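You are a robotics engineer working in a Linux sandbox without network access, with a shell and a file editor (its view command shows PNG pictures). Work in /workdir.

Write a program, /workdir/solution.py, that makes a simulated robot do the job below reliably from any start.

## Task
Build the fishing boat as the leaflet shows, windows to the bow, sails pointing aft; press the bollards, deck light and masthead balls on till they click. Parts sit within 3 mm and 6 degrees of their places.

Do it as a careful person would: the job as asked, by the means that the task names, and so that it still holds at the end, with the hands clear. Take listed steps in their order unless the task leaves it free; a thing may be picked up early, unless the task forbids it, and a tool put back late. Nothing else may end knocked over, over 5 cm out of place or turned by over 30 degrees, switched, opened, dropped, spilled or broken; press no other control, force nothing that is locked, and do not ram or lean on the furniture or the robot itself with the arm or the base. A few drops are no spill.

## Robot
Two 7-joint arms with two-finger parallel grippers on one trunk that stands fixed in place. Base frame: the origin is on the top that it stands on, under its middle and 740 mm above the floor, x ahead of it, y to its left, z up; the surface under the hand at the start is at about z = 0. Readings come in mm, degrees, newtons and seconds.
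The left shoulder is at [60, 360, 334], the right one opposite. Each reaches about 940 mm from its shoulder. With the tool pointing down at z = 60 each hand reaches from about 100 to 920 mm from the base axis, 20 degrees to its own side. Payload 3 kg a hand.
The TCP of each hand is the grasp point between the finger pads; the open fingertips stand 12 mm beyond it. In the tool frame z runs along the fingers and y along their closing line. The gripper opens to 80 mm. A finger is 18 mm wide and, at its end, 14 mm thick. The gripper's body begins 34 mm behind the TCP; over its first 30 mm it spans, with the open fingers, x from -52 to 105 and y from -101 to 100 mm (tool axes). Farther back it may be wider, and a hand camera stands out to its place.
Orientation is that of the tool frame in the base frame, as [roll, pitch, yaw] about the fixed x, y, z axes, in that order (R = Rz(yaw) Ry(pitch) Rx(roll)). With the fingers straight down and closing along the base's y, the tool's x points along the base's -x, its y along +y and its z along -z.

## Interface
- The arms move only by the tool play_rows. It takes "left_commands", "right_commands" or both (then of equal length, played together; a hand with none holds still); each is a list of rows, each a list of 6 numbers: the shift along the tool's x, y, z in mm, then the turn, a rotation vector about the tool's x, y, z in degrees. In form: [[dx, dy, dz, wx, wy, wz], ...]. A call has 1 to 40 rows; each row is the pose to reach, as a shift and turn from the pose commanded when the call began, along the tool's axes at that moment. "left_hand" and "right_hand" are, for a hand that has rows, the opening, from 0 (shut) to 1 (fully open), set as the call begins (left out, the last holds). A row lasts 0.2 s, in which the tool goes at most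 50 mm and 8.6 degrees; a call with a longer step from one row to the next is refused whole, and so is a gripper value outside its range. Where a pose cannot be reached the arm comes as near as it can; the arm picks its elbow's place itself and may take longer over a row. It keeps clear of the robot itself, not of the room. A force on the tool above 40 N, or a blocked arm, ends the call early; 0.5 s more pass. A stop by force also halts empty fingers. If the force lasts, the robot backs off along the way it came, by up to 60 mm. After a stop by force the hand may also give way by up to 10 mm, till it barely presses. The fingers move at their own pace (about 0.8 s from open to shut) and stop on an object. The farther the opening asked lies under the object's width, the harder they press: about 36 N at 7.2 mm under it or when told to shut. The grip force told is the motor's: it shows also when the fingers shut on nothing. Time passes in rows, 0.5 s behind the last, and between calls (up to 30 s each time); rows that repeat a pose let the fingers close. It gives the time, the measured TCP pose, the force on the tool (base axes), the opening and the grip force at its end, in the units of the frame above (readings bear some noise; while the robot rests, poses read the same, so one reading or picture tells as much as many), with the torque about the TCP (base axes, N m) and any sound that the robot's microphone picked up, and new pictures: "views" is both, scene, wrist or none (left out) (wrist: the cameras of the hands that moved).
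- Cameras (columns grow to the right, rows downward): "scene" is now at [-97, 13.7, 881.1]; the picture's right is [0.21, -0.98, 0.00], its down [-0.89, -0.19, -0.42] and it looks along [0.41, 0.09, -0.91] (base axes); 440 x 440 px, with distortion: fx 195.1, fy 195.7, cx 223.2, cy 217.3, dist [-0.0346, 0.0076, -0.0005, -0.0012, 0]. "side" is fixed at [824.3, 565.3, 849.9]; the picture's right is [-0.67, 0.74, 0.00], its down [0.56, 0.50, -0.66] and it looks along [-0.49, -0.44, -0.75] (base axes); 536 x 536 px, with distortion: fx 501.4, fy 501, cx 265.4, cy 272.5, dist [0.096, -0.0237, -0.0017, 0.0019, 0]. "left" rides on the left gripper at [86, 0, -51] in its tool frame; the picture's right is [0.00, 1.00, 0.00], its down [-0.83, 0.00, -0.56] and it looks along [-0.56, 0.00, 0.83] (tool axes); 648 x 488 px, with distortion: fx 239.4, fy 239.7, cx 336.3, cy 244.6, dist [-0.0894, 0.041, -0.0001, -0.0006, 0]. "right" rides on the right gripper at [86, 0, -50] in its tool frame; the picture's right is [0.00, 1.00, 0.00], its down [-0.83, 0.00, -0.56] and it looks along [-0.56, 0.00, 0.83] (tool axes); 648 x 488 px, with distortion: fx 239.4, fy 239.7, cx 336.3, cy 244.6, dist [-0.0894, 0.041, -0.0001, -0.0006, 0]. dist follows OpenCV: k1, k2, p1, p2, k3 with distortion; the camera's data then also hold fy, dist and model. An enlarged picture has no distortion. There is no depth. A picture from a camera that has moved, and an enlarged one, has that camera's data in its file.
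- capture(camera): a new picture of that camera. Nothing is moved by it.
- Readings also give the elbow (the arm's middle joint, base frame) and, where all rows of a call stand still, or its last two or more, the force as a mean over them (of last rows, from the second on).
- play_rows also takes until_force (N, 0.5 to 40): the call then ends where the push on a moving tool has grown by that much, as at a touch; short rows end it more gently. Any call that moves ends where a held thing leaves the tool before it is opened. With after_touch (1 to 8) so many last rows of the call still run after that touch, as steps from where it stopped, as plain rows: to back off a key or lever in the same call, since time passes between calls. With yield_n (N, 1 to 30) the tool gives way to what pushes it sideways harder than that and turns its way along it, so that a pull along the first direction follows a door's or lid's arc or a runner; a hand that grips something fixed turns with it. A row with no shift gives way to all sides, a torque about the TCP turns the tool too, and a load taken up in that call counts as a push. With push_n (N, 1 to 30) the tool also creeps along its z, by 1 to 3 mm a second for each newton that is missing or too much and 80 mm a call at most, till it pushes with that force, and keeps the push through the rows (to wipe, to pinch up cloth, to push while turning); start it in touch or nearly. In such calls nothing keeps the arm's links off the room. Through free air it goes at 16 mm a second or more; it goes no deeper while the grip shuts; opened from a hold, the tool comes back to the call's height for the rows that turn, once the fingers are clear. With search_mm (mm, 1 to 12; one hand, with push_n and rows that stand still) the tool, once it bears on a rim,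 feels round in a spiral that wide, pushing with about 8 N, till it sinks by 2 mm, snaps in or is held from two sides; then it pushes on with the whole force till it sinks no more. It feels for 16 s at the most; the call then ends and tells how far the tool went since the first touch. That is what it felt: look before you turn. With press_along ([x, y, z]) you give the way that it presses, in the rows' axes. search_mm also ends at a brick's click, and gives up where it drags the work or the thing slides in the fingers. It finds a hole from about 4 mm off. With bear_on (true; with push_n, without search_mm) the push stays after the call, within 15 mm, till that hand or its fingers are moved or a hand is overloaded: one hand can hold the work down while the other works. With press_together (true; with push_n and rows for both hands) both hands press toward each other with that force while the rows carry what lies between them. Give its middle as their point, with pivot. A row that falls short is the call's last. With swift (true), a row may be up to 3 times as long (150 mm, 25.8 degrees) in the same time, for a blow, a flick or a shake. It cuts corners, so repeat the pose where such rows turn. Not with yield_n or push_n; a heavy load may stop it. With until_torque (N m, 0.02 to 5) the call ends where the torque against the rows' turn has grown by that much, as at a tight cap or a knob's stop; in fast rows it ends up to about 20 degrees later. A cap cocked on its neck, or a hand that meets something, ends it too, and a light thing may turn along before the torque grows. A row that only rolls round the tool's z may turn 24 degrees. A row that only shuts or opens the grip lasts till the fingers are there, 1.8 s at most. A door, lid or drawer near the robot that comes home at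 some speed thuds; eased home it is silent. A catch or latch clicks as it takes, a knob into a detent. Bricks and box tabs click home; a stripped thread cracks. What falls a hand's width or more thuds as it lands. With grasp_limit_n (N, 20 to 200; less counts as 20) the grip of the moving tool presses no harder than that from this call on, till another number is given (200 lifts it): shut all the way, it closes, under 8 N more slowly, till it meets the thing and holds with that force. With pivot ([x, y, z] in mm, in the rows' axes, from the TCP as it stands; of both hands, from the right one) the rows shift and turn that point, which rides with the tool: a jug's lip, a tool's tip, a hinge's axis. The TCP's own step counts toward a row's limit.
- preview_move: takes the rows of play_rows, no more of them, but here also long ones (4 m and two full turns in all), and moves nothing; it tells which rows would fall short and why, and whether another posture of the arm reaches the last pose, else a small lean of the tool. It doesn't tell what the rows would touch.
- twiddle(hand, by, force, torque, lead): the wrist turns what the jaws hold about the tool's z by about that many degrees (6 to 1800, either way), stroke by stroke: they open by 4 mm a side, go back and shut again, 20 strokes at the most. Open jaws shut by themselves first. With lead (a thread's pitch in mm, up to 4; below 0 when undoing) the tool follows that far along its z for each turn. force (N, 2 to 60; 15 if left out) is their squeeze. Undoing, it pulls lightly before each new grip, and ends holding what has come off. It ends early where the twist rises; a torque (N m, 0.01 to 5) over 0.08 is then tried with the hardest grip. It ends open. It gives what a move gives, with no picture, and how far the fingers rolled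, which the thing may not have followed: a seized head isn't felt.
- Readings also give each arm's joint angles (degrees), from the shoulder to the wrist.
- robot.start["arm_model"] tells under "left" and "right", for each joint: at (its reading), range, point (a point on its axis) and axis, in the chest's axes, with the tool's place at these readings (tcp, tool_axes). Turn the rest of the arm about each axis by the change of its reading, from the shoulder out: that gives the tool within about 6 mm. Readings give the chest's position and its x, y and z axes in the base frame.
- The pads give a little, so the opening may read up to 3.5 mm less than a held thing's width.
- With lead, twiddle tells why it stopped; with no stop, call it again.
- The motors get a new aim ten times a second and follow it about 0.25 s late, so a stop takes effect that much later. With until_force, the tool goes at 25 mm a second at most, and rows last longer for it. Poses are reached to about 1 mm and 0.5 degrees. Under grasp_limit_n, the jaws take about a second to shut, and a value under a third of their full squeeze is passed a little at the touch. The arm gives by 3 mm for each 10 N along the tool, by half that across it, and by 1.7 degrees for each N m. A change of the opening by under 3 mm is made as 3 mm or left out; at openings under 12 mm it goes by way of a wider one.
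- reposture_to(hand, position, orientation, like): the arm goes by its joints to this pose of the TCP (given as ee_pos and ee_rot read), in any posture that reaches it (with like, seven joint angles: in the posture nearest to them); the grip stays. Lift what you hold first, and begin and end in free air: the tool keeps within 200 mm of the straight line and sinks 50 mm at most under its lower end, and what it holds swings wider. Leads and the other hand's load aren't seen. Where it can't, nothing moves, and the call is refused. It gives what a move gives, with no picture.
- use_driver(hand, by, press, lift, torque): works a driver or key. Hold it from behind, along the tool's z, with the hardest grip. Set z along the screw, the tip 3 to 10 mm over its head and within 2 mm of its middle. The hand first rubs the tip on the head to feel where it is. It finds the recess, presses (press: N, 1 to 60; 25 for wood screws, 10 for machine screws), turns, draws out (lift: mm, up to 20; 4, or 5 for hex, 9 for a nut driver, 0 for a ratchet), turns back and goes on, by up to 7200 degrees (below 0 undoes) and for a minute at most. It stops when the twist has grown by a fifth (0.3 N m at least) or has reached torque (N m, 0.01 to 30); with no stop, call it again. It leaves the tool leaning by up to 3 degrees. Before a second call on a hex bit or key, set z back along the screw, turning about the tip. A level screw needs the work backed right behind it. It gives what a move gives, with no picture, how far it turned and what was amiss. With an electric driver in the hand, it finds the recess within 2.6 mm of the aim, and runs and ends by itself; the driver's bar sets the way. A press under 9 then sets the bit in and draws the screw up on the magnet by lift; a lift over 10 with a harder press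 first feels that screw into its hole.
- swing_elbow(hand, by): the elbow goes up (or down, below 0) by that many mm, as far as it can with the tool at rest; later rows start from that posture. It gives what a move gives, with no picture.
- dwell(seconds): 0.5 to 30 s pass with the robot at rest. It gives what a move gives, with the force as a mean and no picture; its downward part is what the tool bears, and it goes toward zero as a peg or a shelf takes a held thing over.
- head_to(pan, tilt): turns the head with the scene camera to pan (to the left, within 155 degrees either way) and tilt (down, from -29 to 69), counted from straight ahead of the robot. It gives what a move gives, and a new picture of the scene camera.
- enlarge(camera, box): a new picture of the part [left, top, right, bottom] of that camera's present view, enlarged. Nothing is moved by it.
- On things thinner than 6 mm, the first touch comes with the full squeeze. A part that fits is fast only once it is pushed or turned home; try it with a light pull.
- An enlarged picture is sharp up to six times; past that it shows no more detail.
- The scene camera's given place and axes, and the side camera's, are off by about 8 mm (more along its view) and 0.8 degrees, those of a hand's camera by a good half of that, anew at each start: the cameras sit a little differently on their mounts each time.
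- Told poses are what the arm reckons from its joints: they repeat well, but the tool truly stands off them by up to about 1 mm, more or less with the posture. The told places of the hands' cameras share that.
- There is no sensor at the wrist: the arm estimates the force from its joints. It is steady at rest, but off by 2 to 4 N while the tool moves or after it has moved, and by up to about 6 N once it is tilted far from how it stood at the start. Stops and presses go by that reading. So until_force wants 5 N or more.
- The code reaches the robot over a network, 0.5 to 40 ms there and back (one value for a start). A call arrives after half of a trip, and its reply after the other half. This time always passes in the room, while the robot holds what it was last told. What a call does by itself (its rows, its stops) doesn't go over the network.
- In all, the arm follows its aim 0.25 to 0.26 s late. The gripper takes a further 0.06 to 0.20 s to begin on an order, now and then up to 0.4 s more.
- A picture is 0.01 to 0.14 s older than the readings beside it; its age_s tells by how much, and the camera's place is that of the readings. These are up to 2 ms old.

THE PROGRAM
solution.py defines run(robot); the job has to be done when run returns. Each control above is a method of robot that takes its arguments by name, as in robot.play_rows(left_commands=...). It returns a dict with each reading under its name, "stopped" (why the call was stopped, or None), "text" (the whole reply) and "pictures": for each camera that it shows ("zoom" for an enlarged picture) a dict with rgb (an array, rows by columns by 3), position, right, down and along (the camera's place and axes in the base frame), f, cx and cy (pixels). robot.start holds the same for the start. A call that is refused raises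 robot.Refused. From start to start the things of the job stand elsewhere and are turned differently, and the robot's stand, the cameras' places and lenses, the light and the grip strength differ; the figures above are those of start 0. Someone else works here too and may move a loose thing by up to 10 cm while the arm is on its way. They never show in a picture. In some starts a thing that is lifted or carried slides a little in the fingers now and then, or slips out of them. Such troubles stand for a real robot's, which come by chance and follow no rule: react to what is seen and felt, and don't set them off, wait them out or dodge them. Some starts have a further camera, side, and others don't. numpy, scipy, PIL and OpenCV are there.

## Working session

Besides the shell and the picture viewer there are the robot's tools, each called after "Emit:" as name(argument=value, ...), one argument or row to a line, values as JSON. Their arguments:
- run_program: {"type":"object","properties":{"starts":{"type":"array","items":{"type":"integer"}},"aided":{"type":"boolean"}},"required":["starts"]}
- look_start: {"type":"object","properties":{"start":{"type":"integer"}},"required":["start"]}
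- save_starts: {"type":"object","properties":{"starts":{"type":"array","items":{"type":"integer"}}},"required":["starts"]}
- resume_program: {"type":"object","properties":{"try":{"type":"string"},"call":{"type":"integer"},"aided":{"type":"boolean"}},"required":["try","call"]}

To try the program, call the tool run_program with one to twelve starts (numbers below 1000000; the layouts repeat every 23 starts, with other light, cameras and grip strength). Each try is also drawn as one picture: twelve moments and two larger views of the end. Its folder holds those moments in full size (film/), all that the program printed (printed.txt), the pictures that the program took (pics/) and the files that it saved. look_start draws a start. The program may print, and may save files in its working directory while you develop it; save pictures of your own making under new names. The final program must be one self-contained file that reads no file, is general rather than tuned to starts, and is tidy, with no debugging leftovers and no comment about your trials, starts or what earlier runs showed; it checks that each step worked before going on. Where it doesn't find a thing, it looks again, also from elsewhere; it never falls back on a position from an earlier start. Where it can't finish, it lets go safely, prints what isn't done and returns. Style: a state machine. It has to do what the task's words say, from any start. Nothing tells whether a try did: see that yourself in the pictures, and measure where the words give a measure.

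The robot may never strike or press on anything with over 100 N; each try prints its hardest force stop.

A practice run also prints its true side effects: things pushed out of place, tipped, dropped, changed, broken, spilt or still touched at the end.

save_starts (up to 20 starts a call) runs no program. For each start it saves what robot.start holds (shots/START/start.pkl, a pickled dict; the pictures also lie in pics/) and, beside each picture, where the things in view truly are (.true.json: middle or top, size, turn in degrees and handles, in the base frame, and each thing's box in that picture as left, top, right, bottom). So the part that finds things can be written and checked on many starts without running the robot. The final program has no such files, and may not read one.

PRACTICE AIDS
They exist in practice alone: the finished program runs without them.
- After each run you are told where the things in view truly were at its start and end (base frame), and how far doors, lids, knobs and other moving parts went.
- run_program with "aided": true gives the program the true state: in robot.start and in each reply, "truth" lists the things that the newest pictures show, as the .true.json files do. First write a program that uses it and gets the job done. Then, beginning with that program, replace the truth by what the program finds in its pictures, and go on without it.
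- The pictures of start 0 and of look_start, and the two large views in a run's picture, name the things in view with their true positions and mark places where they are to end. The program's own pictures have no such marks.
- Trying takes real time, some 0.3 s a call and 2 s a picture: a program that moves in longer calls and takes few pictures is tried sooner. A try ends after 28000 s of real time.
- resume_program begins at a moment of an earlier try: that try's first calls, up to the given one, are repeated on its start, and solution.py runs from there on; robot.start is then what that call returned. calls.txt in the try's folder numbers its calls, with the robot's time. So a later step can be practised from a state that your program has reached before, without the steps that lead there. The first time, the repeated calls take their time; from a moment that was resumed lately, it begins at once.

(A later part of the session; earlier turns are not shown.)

```bash
cd /workdir && cat src/head.py src/a_geometry.py src/b_shapes.py src/c_vision.py
```

```text
"""Builds the toy fishing boat with two arms.

Every part is a small solid model. The hand cameras find the parts by colour, and measure them by fitting the
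models' edges to the pictures. A planner picks hand, grip and postures that keep clear of everything seen. A state
machine (Builder) takes the parts in the leaflet's order and checks each one before it goes on.
Units: mm, degrees, newtons. Poses are 4x4 matrices in the robot's base frame.
"""

import contextlib
import enum
import functools
import itertools
import math
from dataclasses import dataclass

import cv2
import numpy as np
from scipy import ndimage
from scipy.optimize import least_squares
from scipy.sparse.csgraph import dijkstra
from scipy.spatial.transform import Rotation
# ---------------------------------------------------------------- geometry

UP = np.array([0.0, 0.0, 1.0])


def frame(xyz=(0, 0, 0), yaw=0.0, rotation=None):
    """A 4x4 pose from a position and a yaw in degrees, or a rotation matrix."""
    pose = np.eye(4)
    c, s = math.cos(math.radians(yaw)), math.sin(math.radians(yaw))
    pose[:3, :3] = [[c, -s, 0], [s, c, 0], [0, 0, 1]] if rotation is None else rotation
    pose[:3, 3] = xyz
    return pose


def spin(degrees):
    """The rotation matrix of a rotation vector."""
    return Rotation.from_rotvec(degrees, degrees=True).as_matrix()


def spin_of(rotation):
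    """The rotation vector of a rotation matrix or pose."""
    return Rotation.from_matrix(rotation[:3, :3]).as_rotvec(degrees=True)


def nudge(six):
    """The pose made of a shift and a rotation vector."""
    return frame(six[:3], rotation=spin(six[3:6]))


def nudges(sixes):
    """The poses made of rows of a shift and a rotation vector."""
    poses = np.tile(np.eye(4), (len(sixes), 1, 1))
    poses[:, :3, 3], poses[:, :3, :3] = sixes[:, :3], spin(sixes[:, 3:])
    return poses


def six_of(pose):
    """A pose as a shift and a rotation vector."""
    return np.r_[pose[:3, 3], spin_of(pose)]


def shifted(pose, by):
    """The pose moved along the base axes."""
    return frame(by) @ pose


def inverse(pose):
    return frame(-pose[:3, 3] @ pose[:3, :3], rotation=pose[:3, :3].T)


def carry(pose, points):
    """Points taken from a pose's own axes into its parent's."""
    return np.asarray(points, float) @ pose[:3, :3].T + pose[:3, 3]


def unit(vectors):
    vectors = np.asarray(vectors, float)
    return vectors / np.maximum(np.linalg.norm(vectors, axis=-1, keepdims=True), 1e-9)


def wrap(degrees, period=360.0):
    return (degrees + period / 2) % period - period / 2


def yaw_of(pose):
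    return math.degrees(math.atan2(pose[1, 0], pose[0, 0]))


def lean_of(pose):
    """The angle between a pose's z axis and the vertical."""
    return math.degrees(math.acos(np.clip(pose[2, 2], -1, 1)))


def gap(a, b):
    """The distance between the origins of two poses."""
    return float(np.linalg.norm(a[:3, 3] - b[:3, 3]))


def angle(a, b):
    """The turn between two poses."""
    return float(np.linalg.norm(spin_of(inverse(a) @ b)))


def grid(*axes):
    return np.stack(np.meshgrid(*axes, indexing="ij"), -1).reshape(-1, len(axes))


def span(reach, step):
    """Values from -reach to reach that include zero."""
    count = int(math.ceil(reach / step - 1e-9))
    return np.arange(-count, count + 1) * float(step)

# ---------------------------------------------------------------- solid models

FIELD_MARGIN = 24.0     # a shape's table of distances reaches this far beyond it


def circle(radius, z, x=0.0, y=0.0, count=32):
    angle = np.arange(count) * 2 * math.pi / count
    return np.c_[x + radius * np.cos(angle), y + radius * np.sin(angle), np.full(count, float(z))]


def rectangle(length, width, z, x=0.0, y=0.0):
    return np.array([[x + a * length / 2, y + b * width / 2, z] for a, b in ((1, 1), (-1, 1), (-1, -1), (1, -1))])


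def lathe(profile, x=0.0, y=0.0):
    """A convex solid of revolution, as a stack of rings, from (radius, z) pairs."""
    return np.array([circle(radius, z, x, y) for radius, z in profile])


def block(length, width, bottom, top, x=0.0, y=0.0):
    return np.array([rectangle(length, width, bottom, x, y), rectangle(length, width, top, x, y)])


def prism(polygon, bottom, top):
    """An upright solid over a convex polygon of (x, y) corners."""
    return np.array([[[x, y, z] for x, y in polygon] for z in (bottom, top)], float)


def plate(polygon, near, far):
    """A solid between two values of y, over a convex polygon of (x, z) corners."""
    return prism(polygon, near, far)[..., [0, 2, 1]]


class Shape:
    """Convex solids, each a stack of rings, and closed lines (marks) drawn on them.

    Cameras look for the edges of the solids and for the marks; `plain` solids only hide things and take up room.
    """

    def __init__(self, solids=(), marks=(), plain=(), step=1.0, grain=2.5):
        self.solids = [*solids, *plain]
        self.grain = grain
        self.corners = np.concatenate([rings.reshape(-1, 3) for rings in self.solids])
        self.low, self.high = self.corners.min(0), self.corners.max(0)
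        self.middle, self.radius = (self.low + self.high) / 2, np.linalg.norm(self.high - self.low) / 2
        self.planes = []
        edges = [self._add_solid(rings) for rings in self.solids][:len(solids)]
        edges += [(line, np.roll(line, -1, 0), 0 * line, 0 * line) for line in marks]
        if edges:
            start, end, face_a, face_b = (np.concatenate(column) for column in zip(*edges))
            count = np.maximum(1, np.round(np.linalg.norm(end - start, axis=1) / step)).astype(int)
            edge = np.repeat(np.arange(len(start)), count)
            along = np.concatenate([(np.arange(n) + 0.5) / n for n in count])
            self.points = start[edge] + along[:, None] * (end - start)[edge]
            self.tangents = unit(end - start)[edge]
            self.face_a, self.face_b = face_a[edge], face_b[edge]
            self.crease = np.sum(self.face_a * self.face_b, 1) < math.cos(math.radians(40))

    def _add_solid(self, rings):
        """Notes the solid's bounding planes; returns its edges, with the normals of the two faces at each."""
        ahead = np.roll(rings, -1, 1)
        middle = rings.mean((0, 1))
        sides = unit(np.cross(ahead[1:] - rings[:-1], rings[1:] - ahead[:-1]))
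        sides *= np.sign(np.sum(sides * (rings[1:] - middle), -1, keepdims=True))
        cap = unit(np.cross(rings[0] - rings[0].mean(0), ahead[0] - rings[0].mean(0)).sum(0))
        cap = np.tile(cap * np.sign(cap @ (rings[-1, 0] - rings[0, 0])), (1, rings.shape[1], 1))
        normals = np.concatenate([sides.reshape(-1, 3), -cap[0, :1], cap[0, :1]])
        corners = rings.reshape(-1, 3)
        radius = np.linalg.norm(corners - middle, axis=1).max()
        self.planes.append((normals, (corners @ normals.T).max(0), middle, radius))
        faces = np.concatenate([-cap, sides, cap])
        pairs = ((rings, rings[:-1]), (ahead, rings[1:]), (faces[:-1], np.roll(sides, 1, 1)), (faces[1:], sides))
        return [np.concatenate([a.reshape(-1, 3), b.reshape(-1, 3)]) for a, b in pairs]

    def outline(self, eye):
        """Indices of the edge points that are a rim or a crease from this eye (in the shape's axes)."""
        rays = eye - self.points
        a, b = np.sum(rays * self.face_a, 1), np.sum(rays * self.face_b, 1)
        return np.flatnonzero((a * b < 0) | (self.crease & (a >= 0) & (b >= 0)))

    def hides(self, eye, points, margin=-0.15):
        """Which points lie behind or inside the shape, grown by the margin."""
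        hidden = np.zeros(len(points), bool)
        rays = eye - points
        directions = unit(rays)
        for normals, offsets, middle, radius in self.planes:
            along = directions @ (eye - middle)
            near = np.flatnonzero((np.sum((eye - middle) ** 2) - along ** 2 < (radius + abs(margin)) ** 2) & ~hidden)
            if len(near):
                rate = rays[near] @ normals.T
                rate[np.abs(rate) < 1e-9] = 1e-9
                reach = (offsets + margin - points[near] @ normals.T) / rate
                enters = np.where(rate < 0, reach, 0).max(1).clip(0)
                hidden[near] = enters < np.where(rate > 0, reach, 1).min(1)
        return hidden

    def surface(self, spacing):
        """Points about that far apart on all faces."""
        found = []
        for rings in self.solids:
            ends = [np.tile(ring.mean(0), (1, len(ring), 1)) for ring in rings[[0, -1]]]
            stack = np.concatenate([ends[0], rings, ends[1]])
            for a, b in itertools.pairwise(stack):
                strips = np.linspace(a, b, 2 + int(np.linalg.norm(a - b, axis=1).max() / spacing))
                ahead = np.roll(strips, -1, 1)
                found.append(np.linspace(strips, ahead, 2 + int(np.abs(strips - ahead).max() / spacing)).reshape(-1, 3))
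        found = np.concatenate(found)
        return found[np.unique(np.round(found / (0.7 * spacing)), axis=0, return_index=True)[1]]

    def _field(self):
        """The distance to the surface, in cells, on a grid round the shape."""
        points = (self.surface(0.8 * self.grain) - self.low + FIELD_MARGIN) / self.grain
        owner = np.full(np.ceil((self.high - self.low + 2 * FIELD_MARGIN) / self.grain).astype(int) + 1, -1, np.int32)
        owner[tuple(points.round().astype(int).T)] = np.arange(len(points))
        owner = owner[tuple(ndimage.distance_transform_edt(owner < 0, return_distances=False, return_indices=True))]
        nodes = np.indices(owner.shape, sparse=True)
        return np.sqrt(sum((nodes[k] - points[owner, k]) ** 2 for k in range(3))).astype(np.float32)

    def distance(self, points):
        """From each point to the surface; beyond the grid, somewhat less."""
        inside = np.clip(points, self.low - FIELD_MARGIN, self.high + FIELD_MARGIN)
        cells = (inside - self.low + FIELD_MARGIN) / self.grain
        within = self.grain * ndimage.map_coordinates(self._field, cells.T, order=1, mode="nearest")
        beyond = np.abs(points - inside)
        return np.sqrt(within ** 2 + np.sum(beyond * (beyond + 2 * FIELD_MARGIN), 1))


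@dataclass
class Beads:
    """Spheres that stand in for an arm where it hides things."""

    centres: np.ndarray
    radii: np.ndarray

    def hides(self, eye, points, margin=0.0):
        to, radii = self.centres - eye, self.radii + 2 + margin
        outside = np.linalg.norm(to, axis=1) > radii
        to, radii = to[outside], radii[outside]
        along = np.clip(unit(points - eye) @ to.T, 0, np.linalg.norm(points - eye, axis=1)[:, None])
        return np.any(np.sum(to ** 2, 1) - along ** 2 < radii ** 2, 1)


def screened(eye, points, screens, margin=0.0):
    """Which points the screens, given as (shape, pose), hide from the eye."""
    hidden = np.zeros(len(points), bool)
    for shape, pose in screens:
        into = inverse(pose)
        hidden[~hidden] = shape.hides(carry(into, eye), carry(into, points[~hidden]), margin)
    return hidden
# ---------------------------------------------------------------- fitting shapes to pictures

FAINT_EDGE = 0.02
TABLE_GREEN = np.array([108.0, 126.0, 100.0])
# Ranges of hue (degrees), saturation and brightness, in a picture balanced so that the table has the colour above.
PALETTE = {
    "table": [(58, 142, 0.08, 0.37, 0.12, 0.8)],
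    "red": [(345, 11, 0.45, 1, 0.12, 1)],
    "orange": [(11, 29, 0.55, 1, 0.12, 1)],
    "gold": [(31, 60, 0.5, 1, 0.1, 1)],
    "wood": [(12, 50, 0.25, 1, 0.08, 1)],
    "moss": [(106, 145, 0.3, 1, 0.06, 0.55)],
    "green": [(112, 145, 0.42, 1, 0.1, 1)],
    "teal": [(150, 195, 0.35, 1, 0.06, 1)],
    "blue": [(200, 250, 0.4, 1, 0.08, 1)],
    "white": [(160, 58, 0, 0.36, 0.3, 1), (0, 359.9, 0, 0.08, 0.3, 1)],
    "black": [(0, 359.9, 0, 1, 0, 0.11), (160, 58, 0, 0.3, 0, 0.38), (0, 359.9, 0, 0.1, 0, 0.38)],
}


class View:
    """One picture with its camera. `told` is the camera's pose as reported, `pose` as calibrated."""

    def __init__(self, picture, correction=np.eye(4)):
        self.rgb = np.ascontiguousarray(picture["rgb"])
        self.size = np.array(self.rgb.shape[1::-1])
        axes = np.array([picture["right"], picture["down"], picture["along"]], float).T
        self.told = frame(picture["position"], rotation=Rotation.from_matrix(axes).as_matrix())
        self.pose = self.told @ correction
        self.focal = np.array([picture["f"], picture.get("fy", picture["f"])], float)
        self.centre = np.array([picture["cx"], picture["cy"]], float) - 0.5
        self.dist = np.array(picture.get("dist", np.zeros(5)), float)
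        self.robot = []         # (shape, pose) of the robot's own parts, which hide things
        self.screens = []       # the same for the things that may stand in front of a shape being fitted
        self.tool = None        # the pose of the hand that carries the camera
        self.green = TABLE_GREEN
        self._hsv, self._masks, self._tensors = None, {}, {}

    def balance(self, green):
        """Takes the picture's colour cast from the table, whose colour in it is about `green`."""
        some = self.rgb[::3, ::3].reshape(-1, 3)
        alike = some[np.ptp(np.log((some + 1.0) / green), axis=1) < 0.1]
        self.green = np.median(alike, 0) if len(alike) > 0.1 * len(some) else green
        even = cv2.GaussianBlur(self.rgb, (0, 0), 0.7) * (TABLE_GREEN / self.green / 255)
        self._hsv, self._masks = cv2.cvtColor(even.astype(np.float32), cv2.COLOR_RGB2HSV), {}
        return self

    def mask(self, *colours):
        """Which pixels have one of these colours."""
        hue, saturation, brightness = self._hsv[..., 0], self._hsv[..., 1], np.minimum(self._hsv[..., 2], 1)
        for colour in set(colours) - set(self._masks):
            self._masks[colour] = np.any([
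                ((hue - first) % 360 <= (last - first) % 360) & (saturation >= pale) & (saturation <= rich)
                & (brightness >= dark) & (brightness <= light)
                for first, last, pale, rich, dark, light in PALETTE[colour]], 0)
        return np.any([self._masks[colour] for colour in colours], 0)

    @property
    def eye(self):
        return self.pose[:3, 3]

    def pixels(self, points):
        """Pixels of points given in the camera's axes."""
        flat = points[..., :2] / np.maximum(points[..., 2:], 1e-3)
        return flat * self._bulge(flat) * self.focal + self.centre

    def _bulge(self, flat):
        r2 = np.minimum(np.sum(flat ** 2, -1, keepdims=True), 5.0)
        return 1 + r2 * (self.dist[0] + r2 * (self.dist[1] + r2 * self.dist[4]))

    def project(self, points):
        """Pixels of points given in the base frame."""
        return self.pixels(carry(inverse(self.pose), points))

    def rays(self, pixels):
        """Base-frame directions of pixels."""
        seen = flat = (np.asarray(pixels, float) - self.centre) / self.focal
        for _ in range(8):
            flat = seen / self._bulge(flat)
        return np.concatenate([flat, np.ones_like(flat[..., :1])], -1) @ self.pose[:3, :3].T

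    def ground(self, pixels, z=0.0):
        """Where the rays through the pixels come down to the height z; far away where they don't."""
        rays = self.rays(pixels)
        return self.eye + rays * (z - self.eye[2]) / np.minimum(rays[..., 2:], -1e-3)

    def within(self, pixels, border=0):
        return np.all((pixels >= border) & (pixels <= self.size - 1 - border), -1)

    def frames(self, points, border=0):
        """Which base-frame points lie in the picture."""
        return self.within(self.project(points), border) & ((points - self.eye) @ self.pose[:3, 2] > 20)

    def shows(self, points, screens=(), margin=0.0):
        """Which base-frame points lie in the picture, hidden neither by the robot nor by those screens."""
        shown = self.frames(points, 3)
        shown[shown] = ~screened(self.eye, points[shown], [*self.robot, *screens], margin)
        return shown

    def sample(self, image, points):
        """An image's values at base-frame points; a point outside the picture gets that of the border."""
        pixels = np.clip(self.project(points).round(), 0, self.size - 1).astype(int)
        return image[pixels[..., 1], pixels[..., 0]]

    def contrast(self, pixels, normals, blur):
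        """How sharply the colour changes across the given lines, less how much it changes along them."""
        if blur not in self._tensors:
            tones = cv2.GaussianBlur(np.log(self.rgb.astype(np.float32) + 40), (0, 0), blur)
            gx, gy = (cv2.Sobel(tones, cv2.CV_32F, *d, scale=blur / 8) for d in ((1, 0), (0, 1)))
            self._tensors[blur] = np.dstack([(gx * gx).sum(2), (gx * gy).sum(2), (gy * gy).sum(2)])
        t = cv2.remap(self._tensors[blur], pixels.astype(np.float32), None, cv2.INTER_LINEAR)
        nx, ny = normals[:, :1], normals[:, 1:]
        across = t[..., 0] * nx * nx + 2 * t[..., 1] * nx * ny + t[..., 2] * ny * ny
        return np.sqrt(np.maximum(across - 2 * (t[..., 0] + t[..., 2] - across), 0))


class Sight:
    """The visible edge points of a shape in one view. `relative` is the shape's pose in the camera's axes."""

    def __init__(self, view, shape, relative, limit=1200):
        eye = inverse(relative)[:3, 3]
        chosen = shape.outline(eye)
        seen = carry(relative, shape.points[chosen])
        chosen = chosen[(seen[:, 2] > 20) & view.within(view.pixels(seen), 4)]
        chosen = chosen[::1 + len(chosen) // limit]
        chosen = chosen[~shape.hides(eye, shape.points[chosen])]
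        placed = carry(view.pose @ relative, shape.points[chosen])
        self.view = view
        self.chosen = chosen[~screened(view.eye, placed, view.robot + view.screens, 0.4)]
        self.points = shape.points[self.chosen]
        self.pixels = self.at(relative)
        along = unit(view.pixels(carry(relative, self.points + 0.1 * shape.tangents[self.chosen])) - self.pixels)
        self.normals = along[:, ::-1] * [1, -1]

    def at(self, relative):
        return self.view.pixels(carry(relative, self.points))

    def edges(self, width):
        """For each point: how far along its normal the best edge lies, and how clear that edge is (0 to 1)."""
        offsets = span(width + 1, 0.5)
        probes = self.pixels[:, None] + offsets[:, None] * self.normals[:, None]
        strength = self.view.contrast(probes, self.normals, 1.0)
        left, mid, right = strength[:, :-2], strength[:, 1:-1], strength[:, 2:]
        clear = mid ** 2 / (mid ** 2 + FAINT_EDGE ** 2) * ((mid > left) & (mid >= right))
        best = np.argmax(clear * np.sqrt(np.sqrt(mid)) * np.exp(-(offsets[1:-1] / width) ** 2), 1)
        left, mid, right, clear = (a[np.arange(len(best)), best] for a in (left, mid, right, clear))
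        between = np.clip(0.25 * (left - right) / np.minimum(left - 2 * mid + right, -1e-9), -0.5, 0.5)
        return offsets[1:-1][best] + between, clear


def sweep(view, shape, colours, poses, reach):
    """Slides each pose over the table to where its silhouette has the colours and its surroundings have not.

    Returns (score, pose) for each, the best first. A score of 1 is a perfect match.
    """
    cell = min(shape.radius / 22, (shape.high - shape.low).min() / 6)
    middle = carry(poses[0], shape.middle)

    def cast(points):
        """Along the rays to the level of the middle, in cells from it."""
        rays = points.reshape(-1, 3) - view.eye
        return (view.eye + rays * (middle[2] - view.eye[2]) / np.minimum(rays[:, 2:], -1) - middle)[:, :2] / cell

    half = min(int(max(np.abs(cast(carry(pose, shape.corners))).max() for pose in poses)) + 6, 120)
    far = math.ceil(reach / cell)
    steps = span(half + far, 1) * cell
    points = middle + grid(steps, steps, [0.0])
    coloured = view.sample(view.mask(*colours), points)
    coloured[coloured] = view.shows(points[coloured], view.screens)
    image = coloured.reshape(len(steps), -1)
    found = []
    for pose in poses:
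        inside = np.zeros((2 * half + 1, 2 * half + 1), np.uint8)
        for rings in shape.solids:
            corners = np.round(8 * (cast(carry(pose, rings))[:, ::-1] + half)).astype(np.int32)
            cv2.fillConvexPoly(inside, cv2.convexHull(corners), 1, shift=3)
        around = cv2.dilate(inside, cv2.getStructuringElement(cv2.MORPH_ELLIPSE, (9, 9))) - inside
        template = inside / max(inside.sum(), 1) - around / max(around.sum(), 1)
        scores = cv2.matchTemplate(image.astype(np.float32), template.astype(np.float32), cv2.TM_CCORR)
        best = np.array(np.unravel_index(scores.argmax(), scores.shape))
        found.append((float(scores.max()), shifted(pose, [*((best - far) * cell), 0])))
    return sorted(found, key=lambda match: -match[0])


def search(view, shape, poses, shifts, odds=1.0):
    """The pose, out of `poses` each moved by each of `shifts`, whose edges match the picture best.

    odds: by how much to weigh the match of each pose (rows) and shift (columns).
    """
    scores, to_camera = np.zeros((len(poses), len(shifts))), inverse(view.pose)
    for k, pose in enumerate(poses):
        sight = Sight(view, shape, to_camera @ pose, 400)
        if len(sight.points) >= 10:
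            probes = view.pixels(carry(to_camera @ pose, sight.points)[:, None] + shifts @ to_camera[:3, :3].T)
            strength = view.contrast(probes, sight.normals, 2.0)
            scores[k] = (strength / (strength + 3 * FAINT_EDGE)).sum(0) / (len(sight.points) + 10)
    best, shift = np.unravel_index(np.argmax((scores + 1e-6) * odds), scores.shape)
    return shifted(poses[best], shifts[shift]) if scores.any() else poses[len(poses) // 2]


def fit(pairs, relatives, spread, widths=(8, 5, 3, 2, 2), start=None):
    """Adjusts parameters until shapes lie on the pictures' edges.

    pairs: (view, shape); relatives(x): each shape's pose in its camera's axes; spread: how far from zero each
    parameter is expected. Returns the parameters and the share of edge points that were found in place.
    """
    spread = np.asarray(spread, float)
    x = np.zeros(len(spread)) if start is None else np.array(start, float)
    share = 0.0
    for width in widths:
        sights = [Sight(view, shape, relative) for (view, shape), relative in zip(pairs, relatives(x))]
        used = [k for k, sight in enumerate(sights) if len(sight.points)]
        if sum(len(sight.points) for sight in sights) < 12:
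            return x, 0.0
        offset, clear = (np.concatenate(c) for c in zip(*(sights[k].edges(width) for k in used)))

        def moved(y):
            poses = relatives(y)
            return np.concatenate([np.sum((sights[k].at(poses[k]) - sights[k].pixels) * sights[k].normals, 1)
                                   for k in used])

        slope = np.stack([moved(x + step) / 0.01 for step in 0.01 * np.eye(len(x))], 1)
        change = np.zeros(len(x))
        for _ in range(5):
            miss = offset - slope @ change
            weight = 0.05 * clear / (1 + (miss / (0.4 * width)) ** 2) ** 2
            change = np.linalg.solve((slope.T * weight) @ slope + np.diag(spread ** -2),
                                     (slope.T * weight) @ offset - x / spread ** 2)
        x = x + change
        share = float(np.mean((np.abs(offset - slope @ change) < 1.3) * clear))
    return x, share


def refine(views, shape, pose, spread, widths=(8, 5, 3, 2, 2), about=(0, 0, 0)):
    """Fits a shape's pose to the views; spread: shift along, and turn about, the base axes at `about`."""
    pivot = frame(carry(pose, about))

    def moved(x):
        return pivot @ nudge(x) @ inverse(pivot) @ pose

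    x, share = fit([(view, shape) for view in views],
                   lambda y: [inverse(view.pose) @ moved(y) for view in views],
                   np.maximum(spread, 1e-3), widths)
    return moved(x), share
```

```bash
cd /workdir && cat src/d_kit.py src/h_hand.py
```

```text
# ---------------------------------------------------------------- the kit, and the leaflet's steps
# A part's own axes: z up from its underside, x towards the bow once it is fitted.

DECK = 62.0
DECK_WIDTHS = [(-180.8, 41.2), (-160, 44.9), (-140, 48.05), (-120, 50.55), (-100, 52.65), (-80, 54.3), (-60, 55.4),
               (-40, 56.1), (-20, 56.45), (0, 56.5), (20, 56.2), (40, 55.2), (60, 53.35), (80, 50.3), (100, 45.5),
               (120, 38.75), (140, 29.8), (160, 18.1), (170, 11.2), (182.6, 1.5)]
DECK_EDGE = np.array(DECK_WIDTHS + [(x, -y) for x, y in DECK_WIDTHS[::-1]])
RAIL_EDGE = DECK_EDGE * [1.009, 1.0] + np.sign(DECK_EDGE) * [0.0, 1.8]
FORE_MAST, AFT_MAST, WINCH_PEG, HOLD, SQUARE_POST, ROUND_POST, STERN_PEGS = 102.6, -135.6, 140.6, 31.6, -43, -90, -164.6
RACK_TOP = 12.0


def peg(radius, bottom, top, x=0.0, y=0.0):
    return lathe([(radius, bottom), (radius, top - 0.9), (radius - 0.9, top)], x, y)


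def hull_shape():
    solids = [lathe([(10.5, DECK), (10.5, 85)], FORE_MAST), lathe([(10.5, DECK), (10.5, 97)], AFT_MAST),
              peg(4, DECK, 80, WINCH_PEG), peg(4, DECK, 120, ROUND_POST), block(8, 8, DECK, 126, SQUARE_POST),
              peg(2.95, 126, 136, SQUARE_POST), peg(3, DECK, 71, STERN_PEGS, 26), peg(3, DECK, 71, STERN_PEGS, -26),
              block(79.6, 54, DECK, 69.5, HOLD)]
    marks = [circle(5.4, 85, FORE_MAST), circle(5.4, 97, AFT_MAST), prism(DECK_EDGE, 0, DECK)[1],
             prism(RAIL_EDGE, 0, DECK)[1], *(rectangle(34.4, 46.5, 69.5, HOLD + x) for x in (19, -19))]
    return Shape(solids, marks, [prism(RAIL_EDGE, 0, DECK), block(230, 110, 0, 10)])


def rack_shape():
    sockets = [lathe([(11, RACK_TOP), (11, 37)], x, 35) for x in (75, -75)]
    pegs = [lathe([(4.5, RACK_TOP), (4.5, 62)], x, -35) for x in (75, -40)]
    return Shape([block(210, 119.4, 0, RACK_TOP - 0.6), *sockets], plain=pegs, step=2)


def wheelhouse_shape():
    sides = [rectangle(15.6, 13, y, 9, 20)[:, [0, 2, 1]] for y in (23, -23)]
    front = [rectangle(11.5, 13, 20, y, 20)[:, [2, 0, 1]] for y in (-13.6, 0, 13.6)]
    return Shape([block(40, 46, 0, 32)], [rectangle(8.9, 8.9, 32), *sides, *front])


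def sail_shape(height, foot, head):
    web = plate([(-7, 6), (-foot, 7), (-head[0], head[1]), (-7, height - 2)], -1.5, 1.5)
    return Shape([lathe([(8, 0), (8, height)]), web], [circle(5.45, height)])


@dataclass(eq=False)
class Kind:
    """What parts of one make share."""

    shape: Shape
    colours: tuple = ()             # its main colour first
    period: float = 0.0             # a turn that leaves it looking the same; 0: it is round
    widths: tuple = ()              # between the fingers along its y and its x; just one if they grip it by a round
    holds: tuple = ()               # heights at which to grip it, the best first
    grippable: tuple = (0, 0)       # the heights between which the pads find a hold
    clicks: bool = False
    topples: bool = False           # left loose, it rather lies than stands
    reversible: bool = False        # it is the same upside down

    def sides(self):
        """Where the pads can bear: (axes with y across the part, width, length along x, range of heights)."""
        (width, length), height = (*self.widths, 0)[:2], self.shape.high[2]
        sides = [(np.eye(4), width, length, self.grippable), (frame(yaw=90), length, width, self.grippable),
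                 (frame(height / 2 * UP, rotation=spin([90, 0, 0])), height, 0, (-2.5, 2.5))]
        return [side for side in sides if 0 < side[1] < 65]

    def rests(self):
        """The ways it can rest on a table, the likeliest first: (pose with its middle over the origin, period)."""
        ways = [((0, 0, 0), self.period), ((0, 90, 0), 360), ((180, 0, 0), self.period)]
        if self.period:
            ways += [((90, 0, 0), 360), ((-90, 0, 0), 360), ((0, -90, 0), 360)][:int(self.period) // 120]
        if self.topples or self.reversible:
            ways = ways[1::-1] if self.topples else ways[:2]
        rests = []
        for turn, period in ways:
            pose = frame(rotation=spin(turn)) @ frame(-self.shape.middle)
            rests.append((shifted(pose, -carry(pose, self.shape.corners)[:, 2].min() * UP), period))
        return rests


def lamp(colour):
    return Kind(Shape([lathe([(6.5, 0), (6.5, 12.4), (3.8, 16.7)])], step=0.6), (colour,),
                widths=(13,), holds=(10.5,), grippable=(0, 12))


def fish_load(colour):
    return Kind(Shape([block(32, 43.5, 0, 24)], [rectangle(28.6, 40.3, 24)]), (colour, "white"), 180,
                (44, 32), (19, 22), (0, 24))


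HULL = Kind(hull_shape(), ("wood", "white", "black"), 360)
RACK = Kind(rack_shape(), ("wood", "white"), 360)
LEAFLET = Kind(Shape([plate([(0, 0), (153, 262), (156, 260), (4, 0)], -213, 213)],
                     plain=[plate([(4, 0), (156, 260), (200, 0)], -213, 213)], step=4, grain=6), ("white",), 360)
WINCH = Kind(Shape([lathe([(11, 0), (11, 3)]), lathe([(10.9, 3), (10.9, 19)]), lathe([(11, 19), (11, 22)])],
                   [circle(5.15, 22)]), ("moss", "wood", "black"),
             widths=(22,), holds=(13, 16), grippable=(0, 22), reversible=True)
BOLLARD = Kind(Shape([lathe([(6.4, 0), (6.4, 8.3)]), lathe([(6.4, 8.3), (7.5, 15.4), (5.8, 17), (1.5, 18.2)])], step=0.6),
               ("black",), widths=(15,), holds=(11, 13), grippable=(0, 16), clicks=True)
DECKHOUSE = Kind(Shape([block(89.6, 53.6, 0, 26)], [rectangle(9, 9, 26, x) for x in (23.5, -23.5)]), ("white",),
                 180, (54, 90), (20, 25), (0, 26))
SMOKESTACK = Kind(Shape([lathe([(12.4, 0), (12.4, 46)]), lathe([(12.6, 27.4), (12.6, 37.6)])], [circle(4.8, 46)]),
                  ("black", "white"), widths=(25,), holds=(34, 40), grippable=(0, 46))
WHEELHOUSE = Kind(wheelhouse_shape(), ("gold", "black"), 360, (46, 40), (22, 28), (0, 32))
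ROOF = Kind(Shape([block(45.4, 57.4, 0, 7.8), *(peg(2.6, 7.8, 15, 0, y) for y in (20.5, -20.5))],
                  [rectangle(8.9, 8.9, 7.8)]), ("red",), 180, (58, 46), (9,), (0, 8))
DECK_LIGHT = Kind(Shape([lathe([(8, 0), (8, 14.2), (6.7, 17), (5, 19), (1.5, 20)])], [circle(4, 0)], step=0.6),
                  ("gold",), widths=(16,), holds=(11, 13), grippable=(0, 15), clicks=True, topples=True)
MAST = Kind(Shape([lathe([(5, 0), (5, 130)]), peg(2.9, 130, 140)]), ("wood",),
            widths=(10,), holds=(112, 122), grippable=(0, 130))
COLLAR = Kind(Shape([peg(9.6, 0, 15.8)], [circle(6.3, 15.8)], step=0.6), ("gold", "black"),
              widths=(19,), holds=(10,), grippable=(0, 16), reversible=True)
ORANGE_SAIL = Kind(sail_shape(85, 78, (43, 71)), ("orange",), 360, (16,), (76, 82), (0, 85))
WHITE_SAIL = Kind(sail_shape(72, 56, (31, 59.5)), ("white",), 360, (16,), (66, 72), (0, 72))
BALL = Kind(Shape([lathe([(7.4, 0), (7.4, 10.4), (5.7, 14.2), (2, 16.5)])], step=0.6), ("blue",),
            widths=(15,), holds=(10,), grippable=(0, 11), clicks=True)


@dataclass(eq=False)
class Step:
    """A part and its seat on the hull."""

    name: str
    kind: Kind
    seat: tuple                     # (x, y, z) of the part's underside, in the hull's axes
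    slide: float                    # how far above its seat it meets the peg or socket
    racked: tuple = None            # where on the rack it is kept, for those that are
    on: str = None                  # the part that it is set on, if that is not the hull
    early: tuple = (0,)             # how far above its seat it may be let go, to slide down by itself


STEPS = [
    Step("winch drum", WINCH, (WINCH_PEG, 0, DECK), 18),
    Step("port bollard", BOLLARD, (STERN_PEGS, 26, DECK), 9),
    Step("starboard bollard", BOLLARD, (STERN_PEGS, -26, DECK), 9),
    Step("orange fish load", fish_load("orange"), (HOLD + 19, 0, DECK), 7.5),
    Step("teal fish load", fish_load("teal"), (HOLD - 19, 0, DECK), 7.5),
    Step("deckhouse", DECKHOUSE, ((SQUARE_POST + ROUND_POST) / 2, 0, DECK), 74),
    Step("smokestack", SMOKESTACK, (ROUND_POST, 0, 88), 32),
    Step("wheelhouse", WHEELHOUSE, (SQUARE_POST, 0, 88), 48),
    Step("cabin roof", ROOF, (SQUARE_POST, 0, 120), 16),
    Step("deck light", DECK_LIGHT, (SQUARE_POST, 0, 128), 8),
    Step("red side lamp", lamp("red"), (SQUARE_POST, 20.5, 128), 7, on="cabin roof"),
    Step("green side lamp", lamp("green"), (SQUARE_POST, -20.5, 128), 7, on="cabin roof"),
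    Step("fore mast", MAST, (FORE_MAST, 0, DECK), 23, (75, 35, RACK_TOP)),
    Step("aft mast", MAST, (AFT_MAST, 0, DECK), 35, (-75, 35, RACK_TOP)),
    Step("mast collar", COLLAR, (FORE_MAST, 0, 85), 117, on="fore mast", early=(0, 15, 30, 45, 60, 75)),
    Step("orange sail", ORANGE_SAIL, (FORE_MAST, 0, 101), 101, (75, -35, RACK_TOP), "fore mast"),
    Step("white sail", WHITE_SAIL, (AFT_MAST, 0, 97), 105, (-40, -35, RACK_TOP), "aft mast", (0, 3, 6, 10)),
    Step("fore masthead ball", BALL, (FORE_MAST, 0, 192), 10, on="fore mast"),
    Step("aft masthead ball", BALL, (AFT_MAST, 0, 192), 10, on="aft mast"),
]

# ---------------------------------------------------------------- moving and looking

NARROWEST_VIEW = 45.0       # the radius that an enlarged picture covers at least
STANDSTILL = [[0.0] * 6]
PRESS_STEP = 1.4            # adds about 3 N against something hard


class Trouble(Exception):
    """Something did not go as planned."""


class Blocked(Trouble):
    """A move could not be planned, was refused, or did not arrive."""


class Slipped(Trouble):
    """The held part has left the fingers."""

    def __init__(self, hand):
        super().__init__(f"a part slipped out of the {hand.name} hand")
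        self.hand = hand


class Hand:
    """One arm with its gripper and camera. Every reply of the robot keeps the world's postures up to date."""

    def __init__(self, robot, world, arm):
        self.robot, self.world, self.arm, self.name = robot, world, arm, arm.name
        self.correction = np.eye(4)     # from the camera's pose as told to its true one
        self.green = TABLE_GREEN        # the table's colour in its latest pictures
        self.load = None                # the part held
        self.grip = None                # the tool's pose in that part's axes
        self.held_width = 0.0           # the opening just after it was gripped
        self.clicked = False            # whether a click was heard since
        self.way_out = -np.inf          # while the fingers are among things: the height to go straight back to
        self.idle_force = np.zeros(3)   # what the force reads with nothing touched
        self.note(robot.start)
        self.mount = inverse(self.pose) @ View(robot.start["pictures"][self.name]).told
        self.lens = robot.start["pictures"][self.name]

    def note(self, reply):
        self.force = np.array(reply[f"{self.name}_ft_force"], float)
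        self.clicked |= any(word in str(reply.get("heard")) for word in ("snap", "click"))
        turn = Rotation.from_euler("xyz", reply[f"{self.name}_ee_rot"], degrees=True)
        self.stand(frame(reply[f"{self.name}_ee_pos"], rotation=turn.as_matrix()))
        self.world.postures[self.arm] = np.array(reply[f"{self.name}_joint angles"], float)
        self.world.openings[self.arm] = float(reply[f"{self.name}_grip_width"])
        if self.load and self.opening < self.held_width - 3.5:
            raise Slipped(self)
        return reply

    def stand(self, pose):
        self.pose = pose
        if self.load:
            self.load.put(pose @ inverse(self.grip))

    @property
    def opening(self):
        return self.world.openings[self.arm]

    def call(self, control, **arguments):
        try:
            return getattr(self.robot, control)(**arguments)
        except self.robot.Refused as refusal:
            raise Blocked(str(refusal)) from refusal

    def spheres(self):
        """The arm with what it holds."""
        points = carry(inverse(self.grip), self.load.shape.surface(16)) if self.load else []
        held = np.array([(TOOL, point, 1, 0, 5, 0) for point in points], SPHERE)
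        return np.concatenate([self.arm.opened(self.opening), held])

    def travel(self, posture):
        """Goes to a posture along a route that keeps clear of the world, and by another where the robot refuses."""
        if np.abs(posture - self.world.postures[self.arm]).max() < 5 and gap(self.pose, self.arm.tool(posture)) < 2:
            return
        for _ in range(4):
            route = Router(self.world, self.arm, posture, self.spheres(), [self.load]).find()
            if route is None:
                break
            if all(self.swing(goal) for goal in route):
                return
        raise Blocked(f"no free way for the {self.name} arm")

    def swing(self, goal):
        """Goes straight in the joints, by stages; tells whether the robot took them all."""
        start = self.world.postures[self.arm]
        line = np.linspace(start, goal, 2 + int(np.abs(goal - start)[:6].max() / 12.5))[1:]
        while len(line):
            stages = dict.fromkeys(min(stage, len(line) - 1) for stage in (3, 1, 5))
            taken = next((stage for stage in stages if self.reposture(line[stage])), None)
            if taken is None:
                self.world.refused[self.arm].append(line[min(1, len(line) - 1)])
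                return False
            line = line[taken + 1:]
        return True

    def reposture(self, q):
        """Goes to a posture near by; tells whether the robot took it."""
        pose, before = self.arm.tool(q), self.world.postures[self.arm]
        orientation = Rotation.from_matrix(pose[:3, :3]).as_euler("xyz", degrees=True)
        try:
            reply = self.robot.reposture_to(hand=self.name, position=pose[:3, 3].tolist(),
                                            orientation=orientation.tolist(), like=q.tolist())
        except self.robot.Refused:
            return False
        self.world.trails[self.arm] = [*self.world.trails[self.arm][-5:], before]
        self.note(reply)
        if gap(self.pose, pose) > 8:
            self.world.refused[self.arm].append(q)
            raise Blocked(f"the {self.name} arm stopped on its way: {reply['stopped']}")
        return True

    def rows(self, goal, step):
        way = inverse(self.pose) @ goal
        whole = np.r_[way[:3, 3], spin_of(way)]
        count = math.ceil(max(np.linalg.norm(whole[:3]) / step, np.linalg.norm(whole[3:]) / 6, 1))
        return np.linspace(0, whole, min(count, 40) + 1)[1:].tolist()

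    def play(self, rows, opening=None, **options):
        options[f"{self.name}_commands"] = rows
        if opening is not None:
            options[f"{self.name}_hand"] = float(np.clip(opening / 80, 0, 1))
        return self.note(self.call("play_rows", **options))

    def glide(self, goal, step=20.0, opening=None, **options):
        """Goes in a straight line, `step` mm a row; tells whether it arrived."""
        self.play(self.rows(goal, step), opening, **options)
        return gap(self.pose, goal) < 2

    def dive(self):
        """Notes the height from which it is going down among things."""
        self.way_out = self.pose[2, 3]

    def grasp(self, part, pose, hold):
        """Shuts the fingers on a part that lies at that pose; tells whether they hold something of its width."""
        astray = six_of(inverse(pose @ hold["stance"]) @ self.pose)
        self.play(STANDSTILL, 0)
        if not -4.5 < self.opening - hold["width"] < 3:
            return False
        self.grip = hold["grip"] @ nudge(astray * [1, 0, 1, 0, 1, 0])
        self.load, self.held_width, self.clicked = part, self.opening, False
        self.stand(self.pose)
        return True

    def release(self, opening):
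        self.load = None
        self.play(STANDSTILL, opening)

    def let_go(self, opening, pose, parent=None):
        """Leaves the held part at that pose, and goes straight up to the height that it came from."""
        self.load.put(pose, parent)
        self.release(opening)
        self.withdraw()

    def withdraw(self, **options):
        """Goes straight up out from among things; tells whether it got there."""
        rise, self.way_out = max(self.way_out - self.pose[2, 3], 0), -np.inf
        return rise < 1 or self.glide(shifted(self.pose, rise * UP), 12, **options)

    def tare(self):
        """Notes what the force reads after a free move downwards."""
        self.idle_force = self.force

    def jog(self, shift):
        self.play([[*(shift @ self.pose[:3, :3]), 0.0, 0.0, 0.0]])

    def press(self, force, travel):
        """Pushes down by small steps till it hears a click, reaches that force or has sunk that far; then eases off.

        It gives way to the sideways force that comes from the arm's bending.
        """
        start = aim = self.pose[2, 3]
        for _ in range(26):
            push = self.force - self.idle_force
            if self.clicked or push[2] > force or start - self.pose[2, 3] > travel:
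                break
            self.jog([*(0.15 * push[:2]), -PRESS_STEP])
            aim -= PRESS_STEP
        self.jog(0.8 * max(self.pose[2, 3] - aim, 0) * UP)

    def look(self, point=None, radius=None):
        """A picture: the camera's whole view, or the part of it within the radius of a base-frame point."""
        if point is None:
            picture = self.call("capture", camera=self.name)["pictures"][self.name]
        else:
            whole = View(self.lens)
            whole.pose = self.pose @ self.mount @ self.correction
            pixels = whole.project(point + max(radius, NARROWEST_VIEW) * np.r_[np.eye(3), -np.eye(3)])
            size = whole.size * np.clip(np.max(np.ptp(pixels, axis=0) / whole.size), 1 / 6, 1)
            corner = np.clip((pixels.min(0) + pixels.max(0) - size) / 2, 0, whole.size - size)
            box = np.r_[corner, corner + size].round().astype(int).tolist()
            picture = self.call("enlarge", camera=self.name, box=box)["pictures"]["zoom"]
        view = View(picture, self.correction)
        view.tool = view.told @ inverse(self.mount)
        view.robot = [(PALM, view.tool), self.world.beads(self.arm, False), self.world.beads(self.world.other(self.arm)),
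                      *((FINGER, view.tool @ pose) for pose in finger_poses(self.opening))]
        self.stand(view.tool)
        return view.balance(self.green)
```

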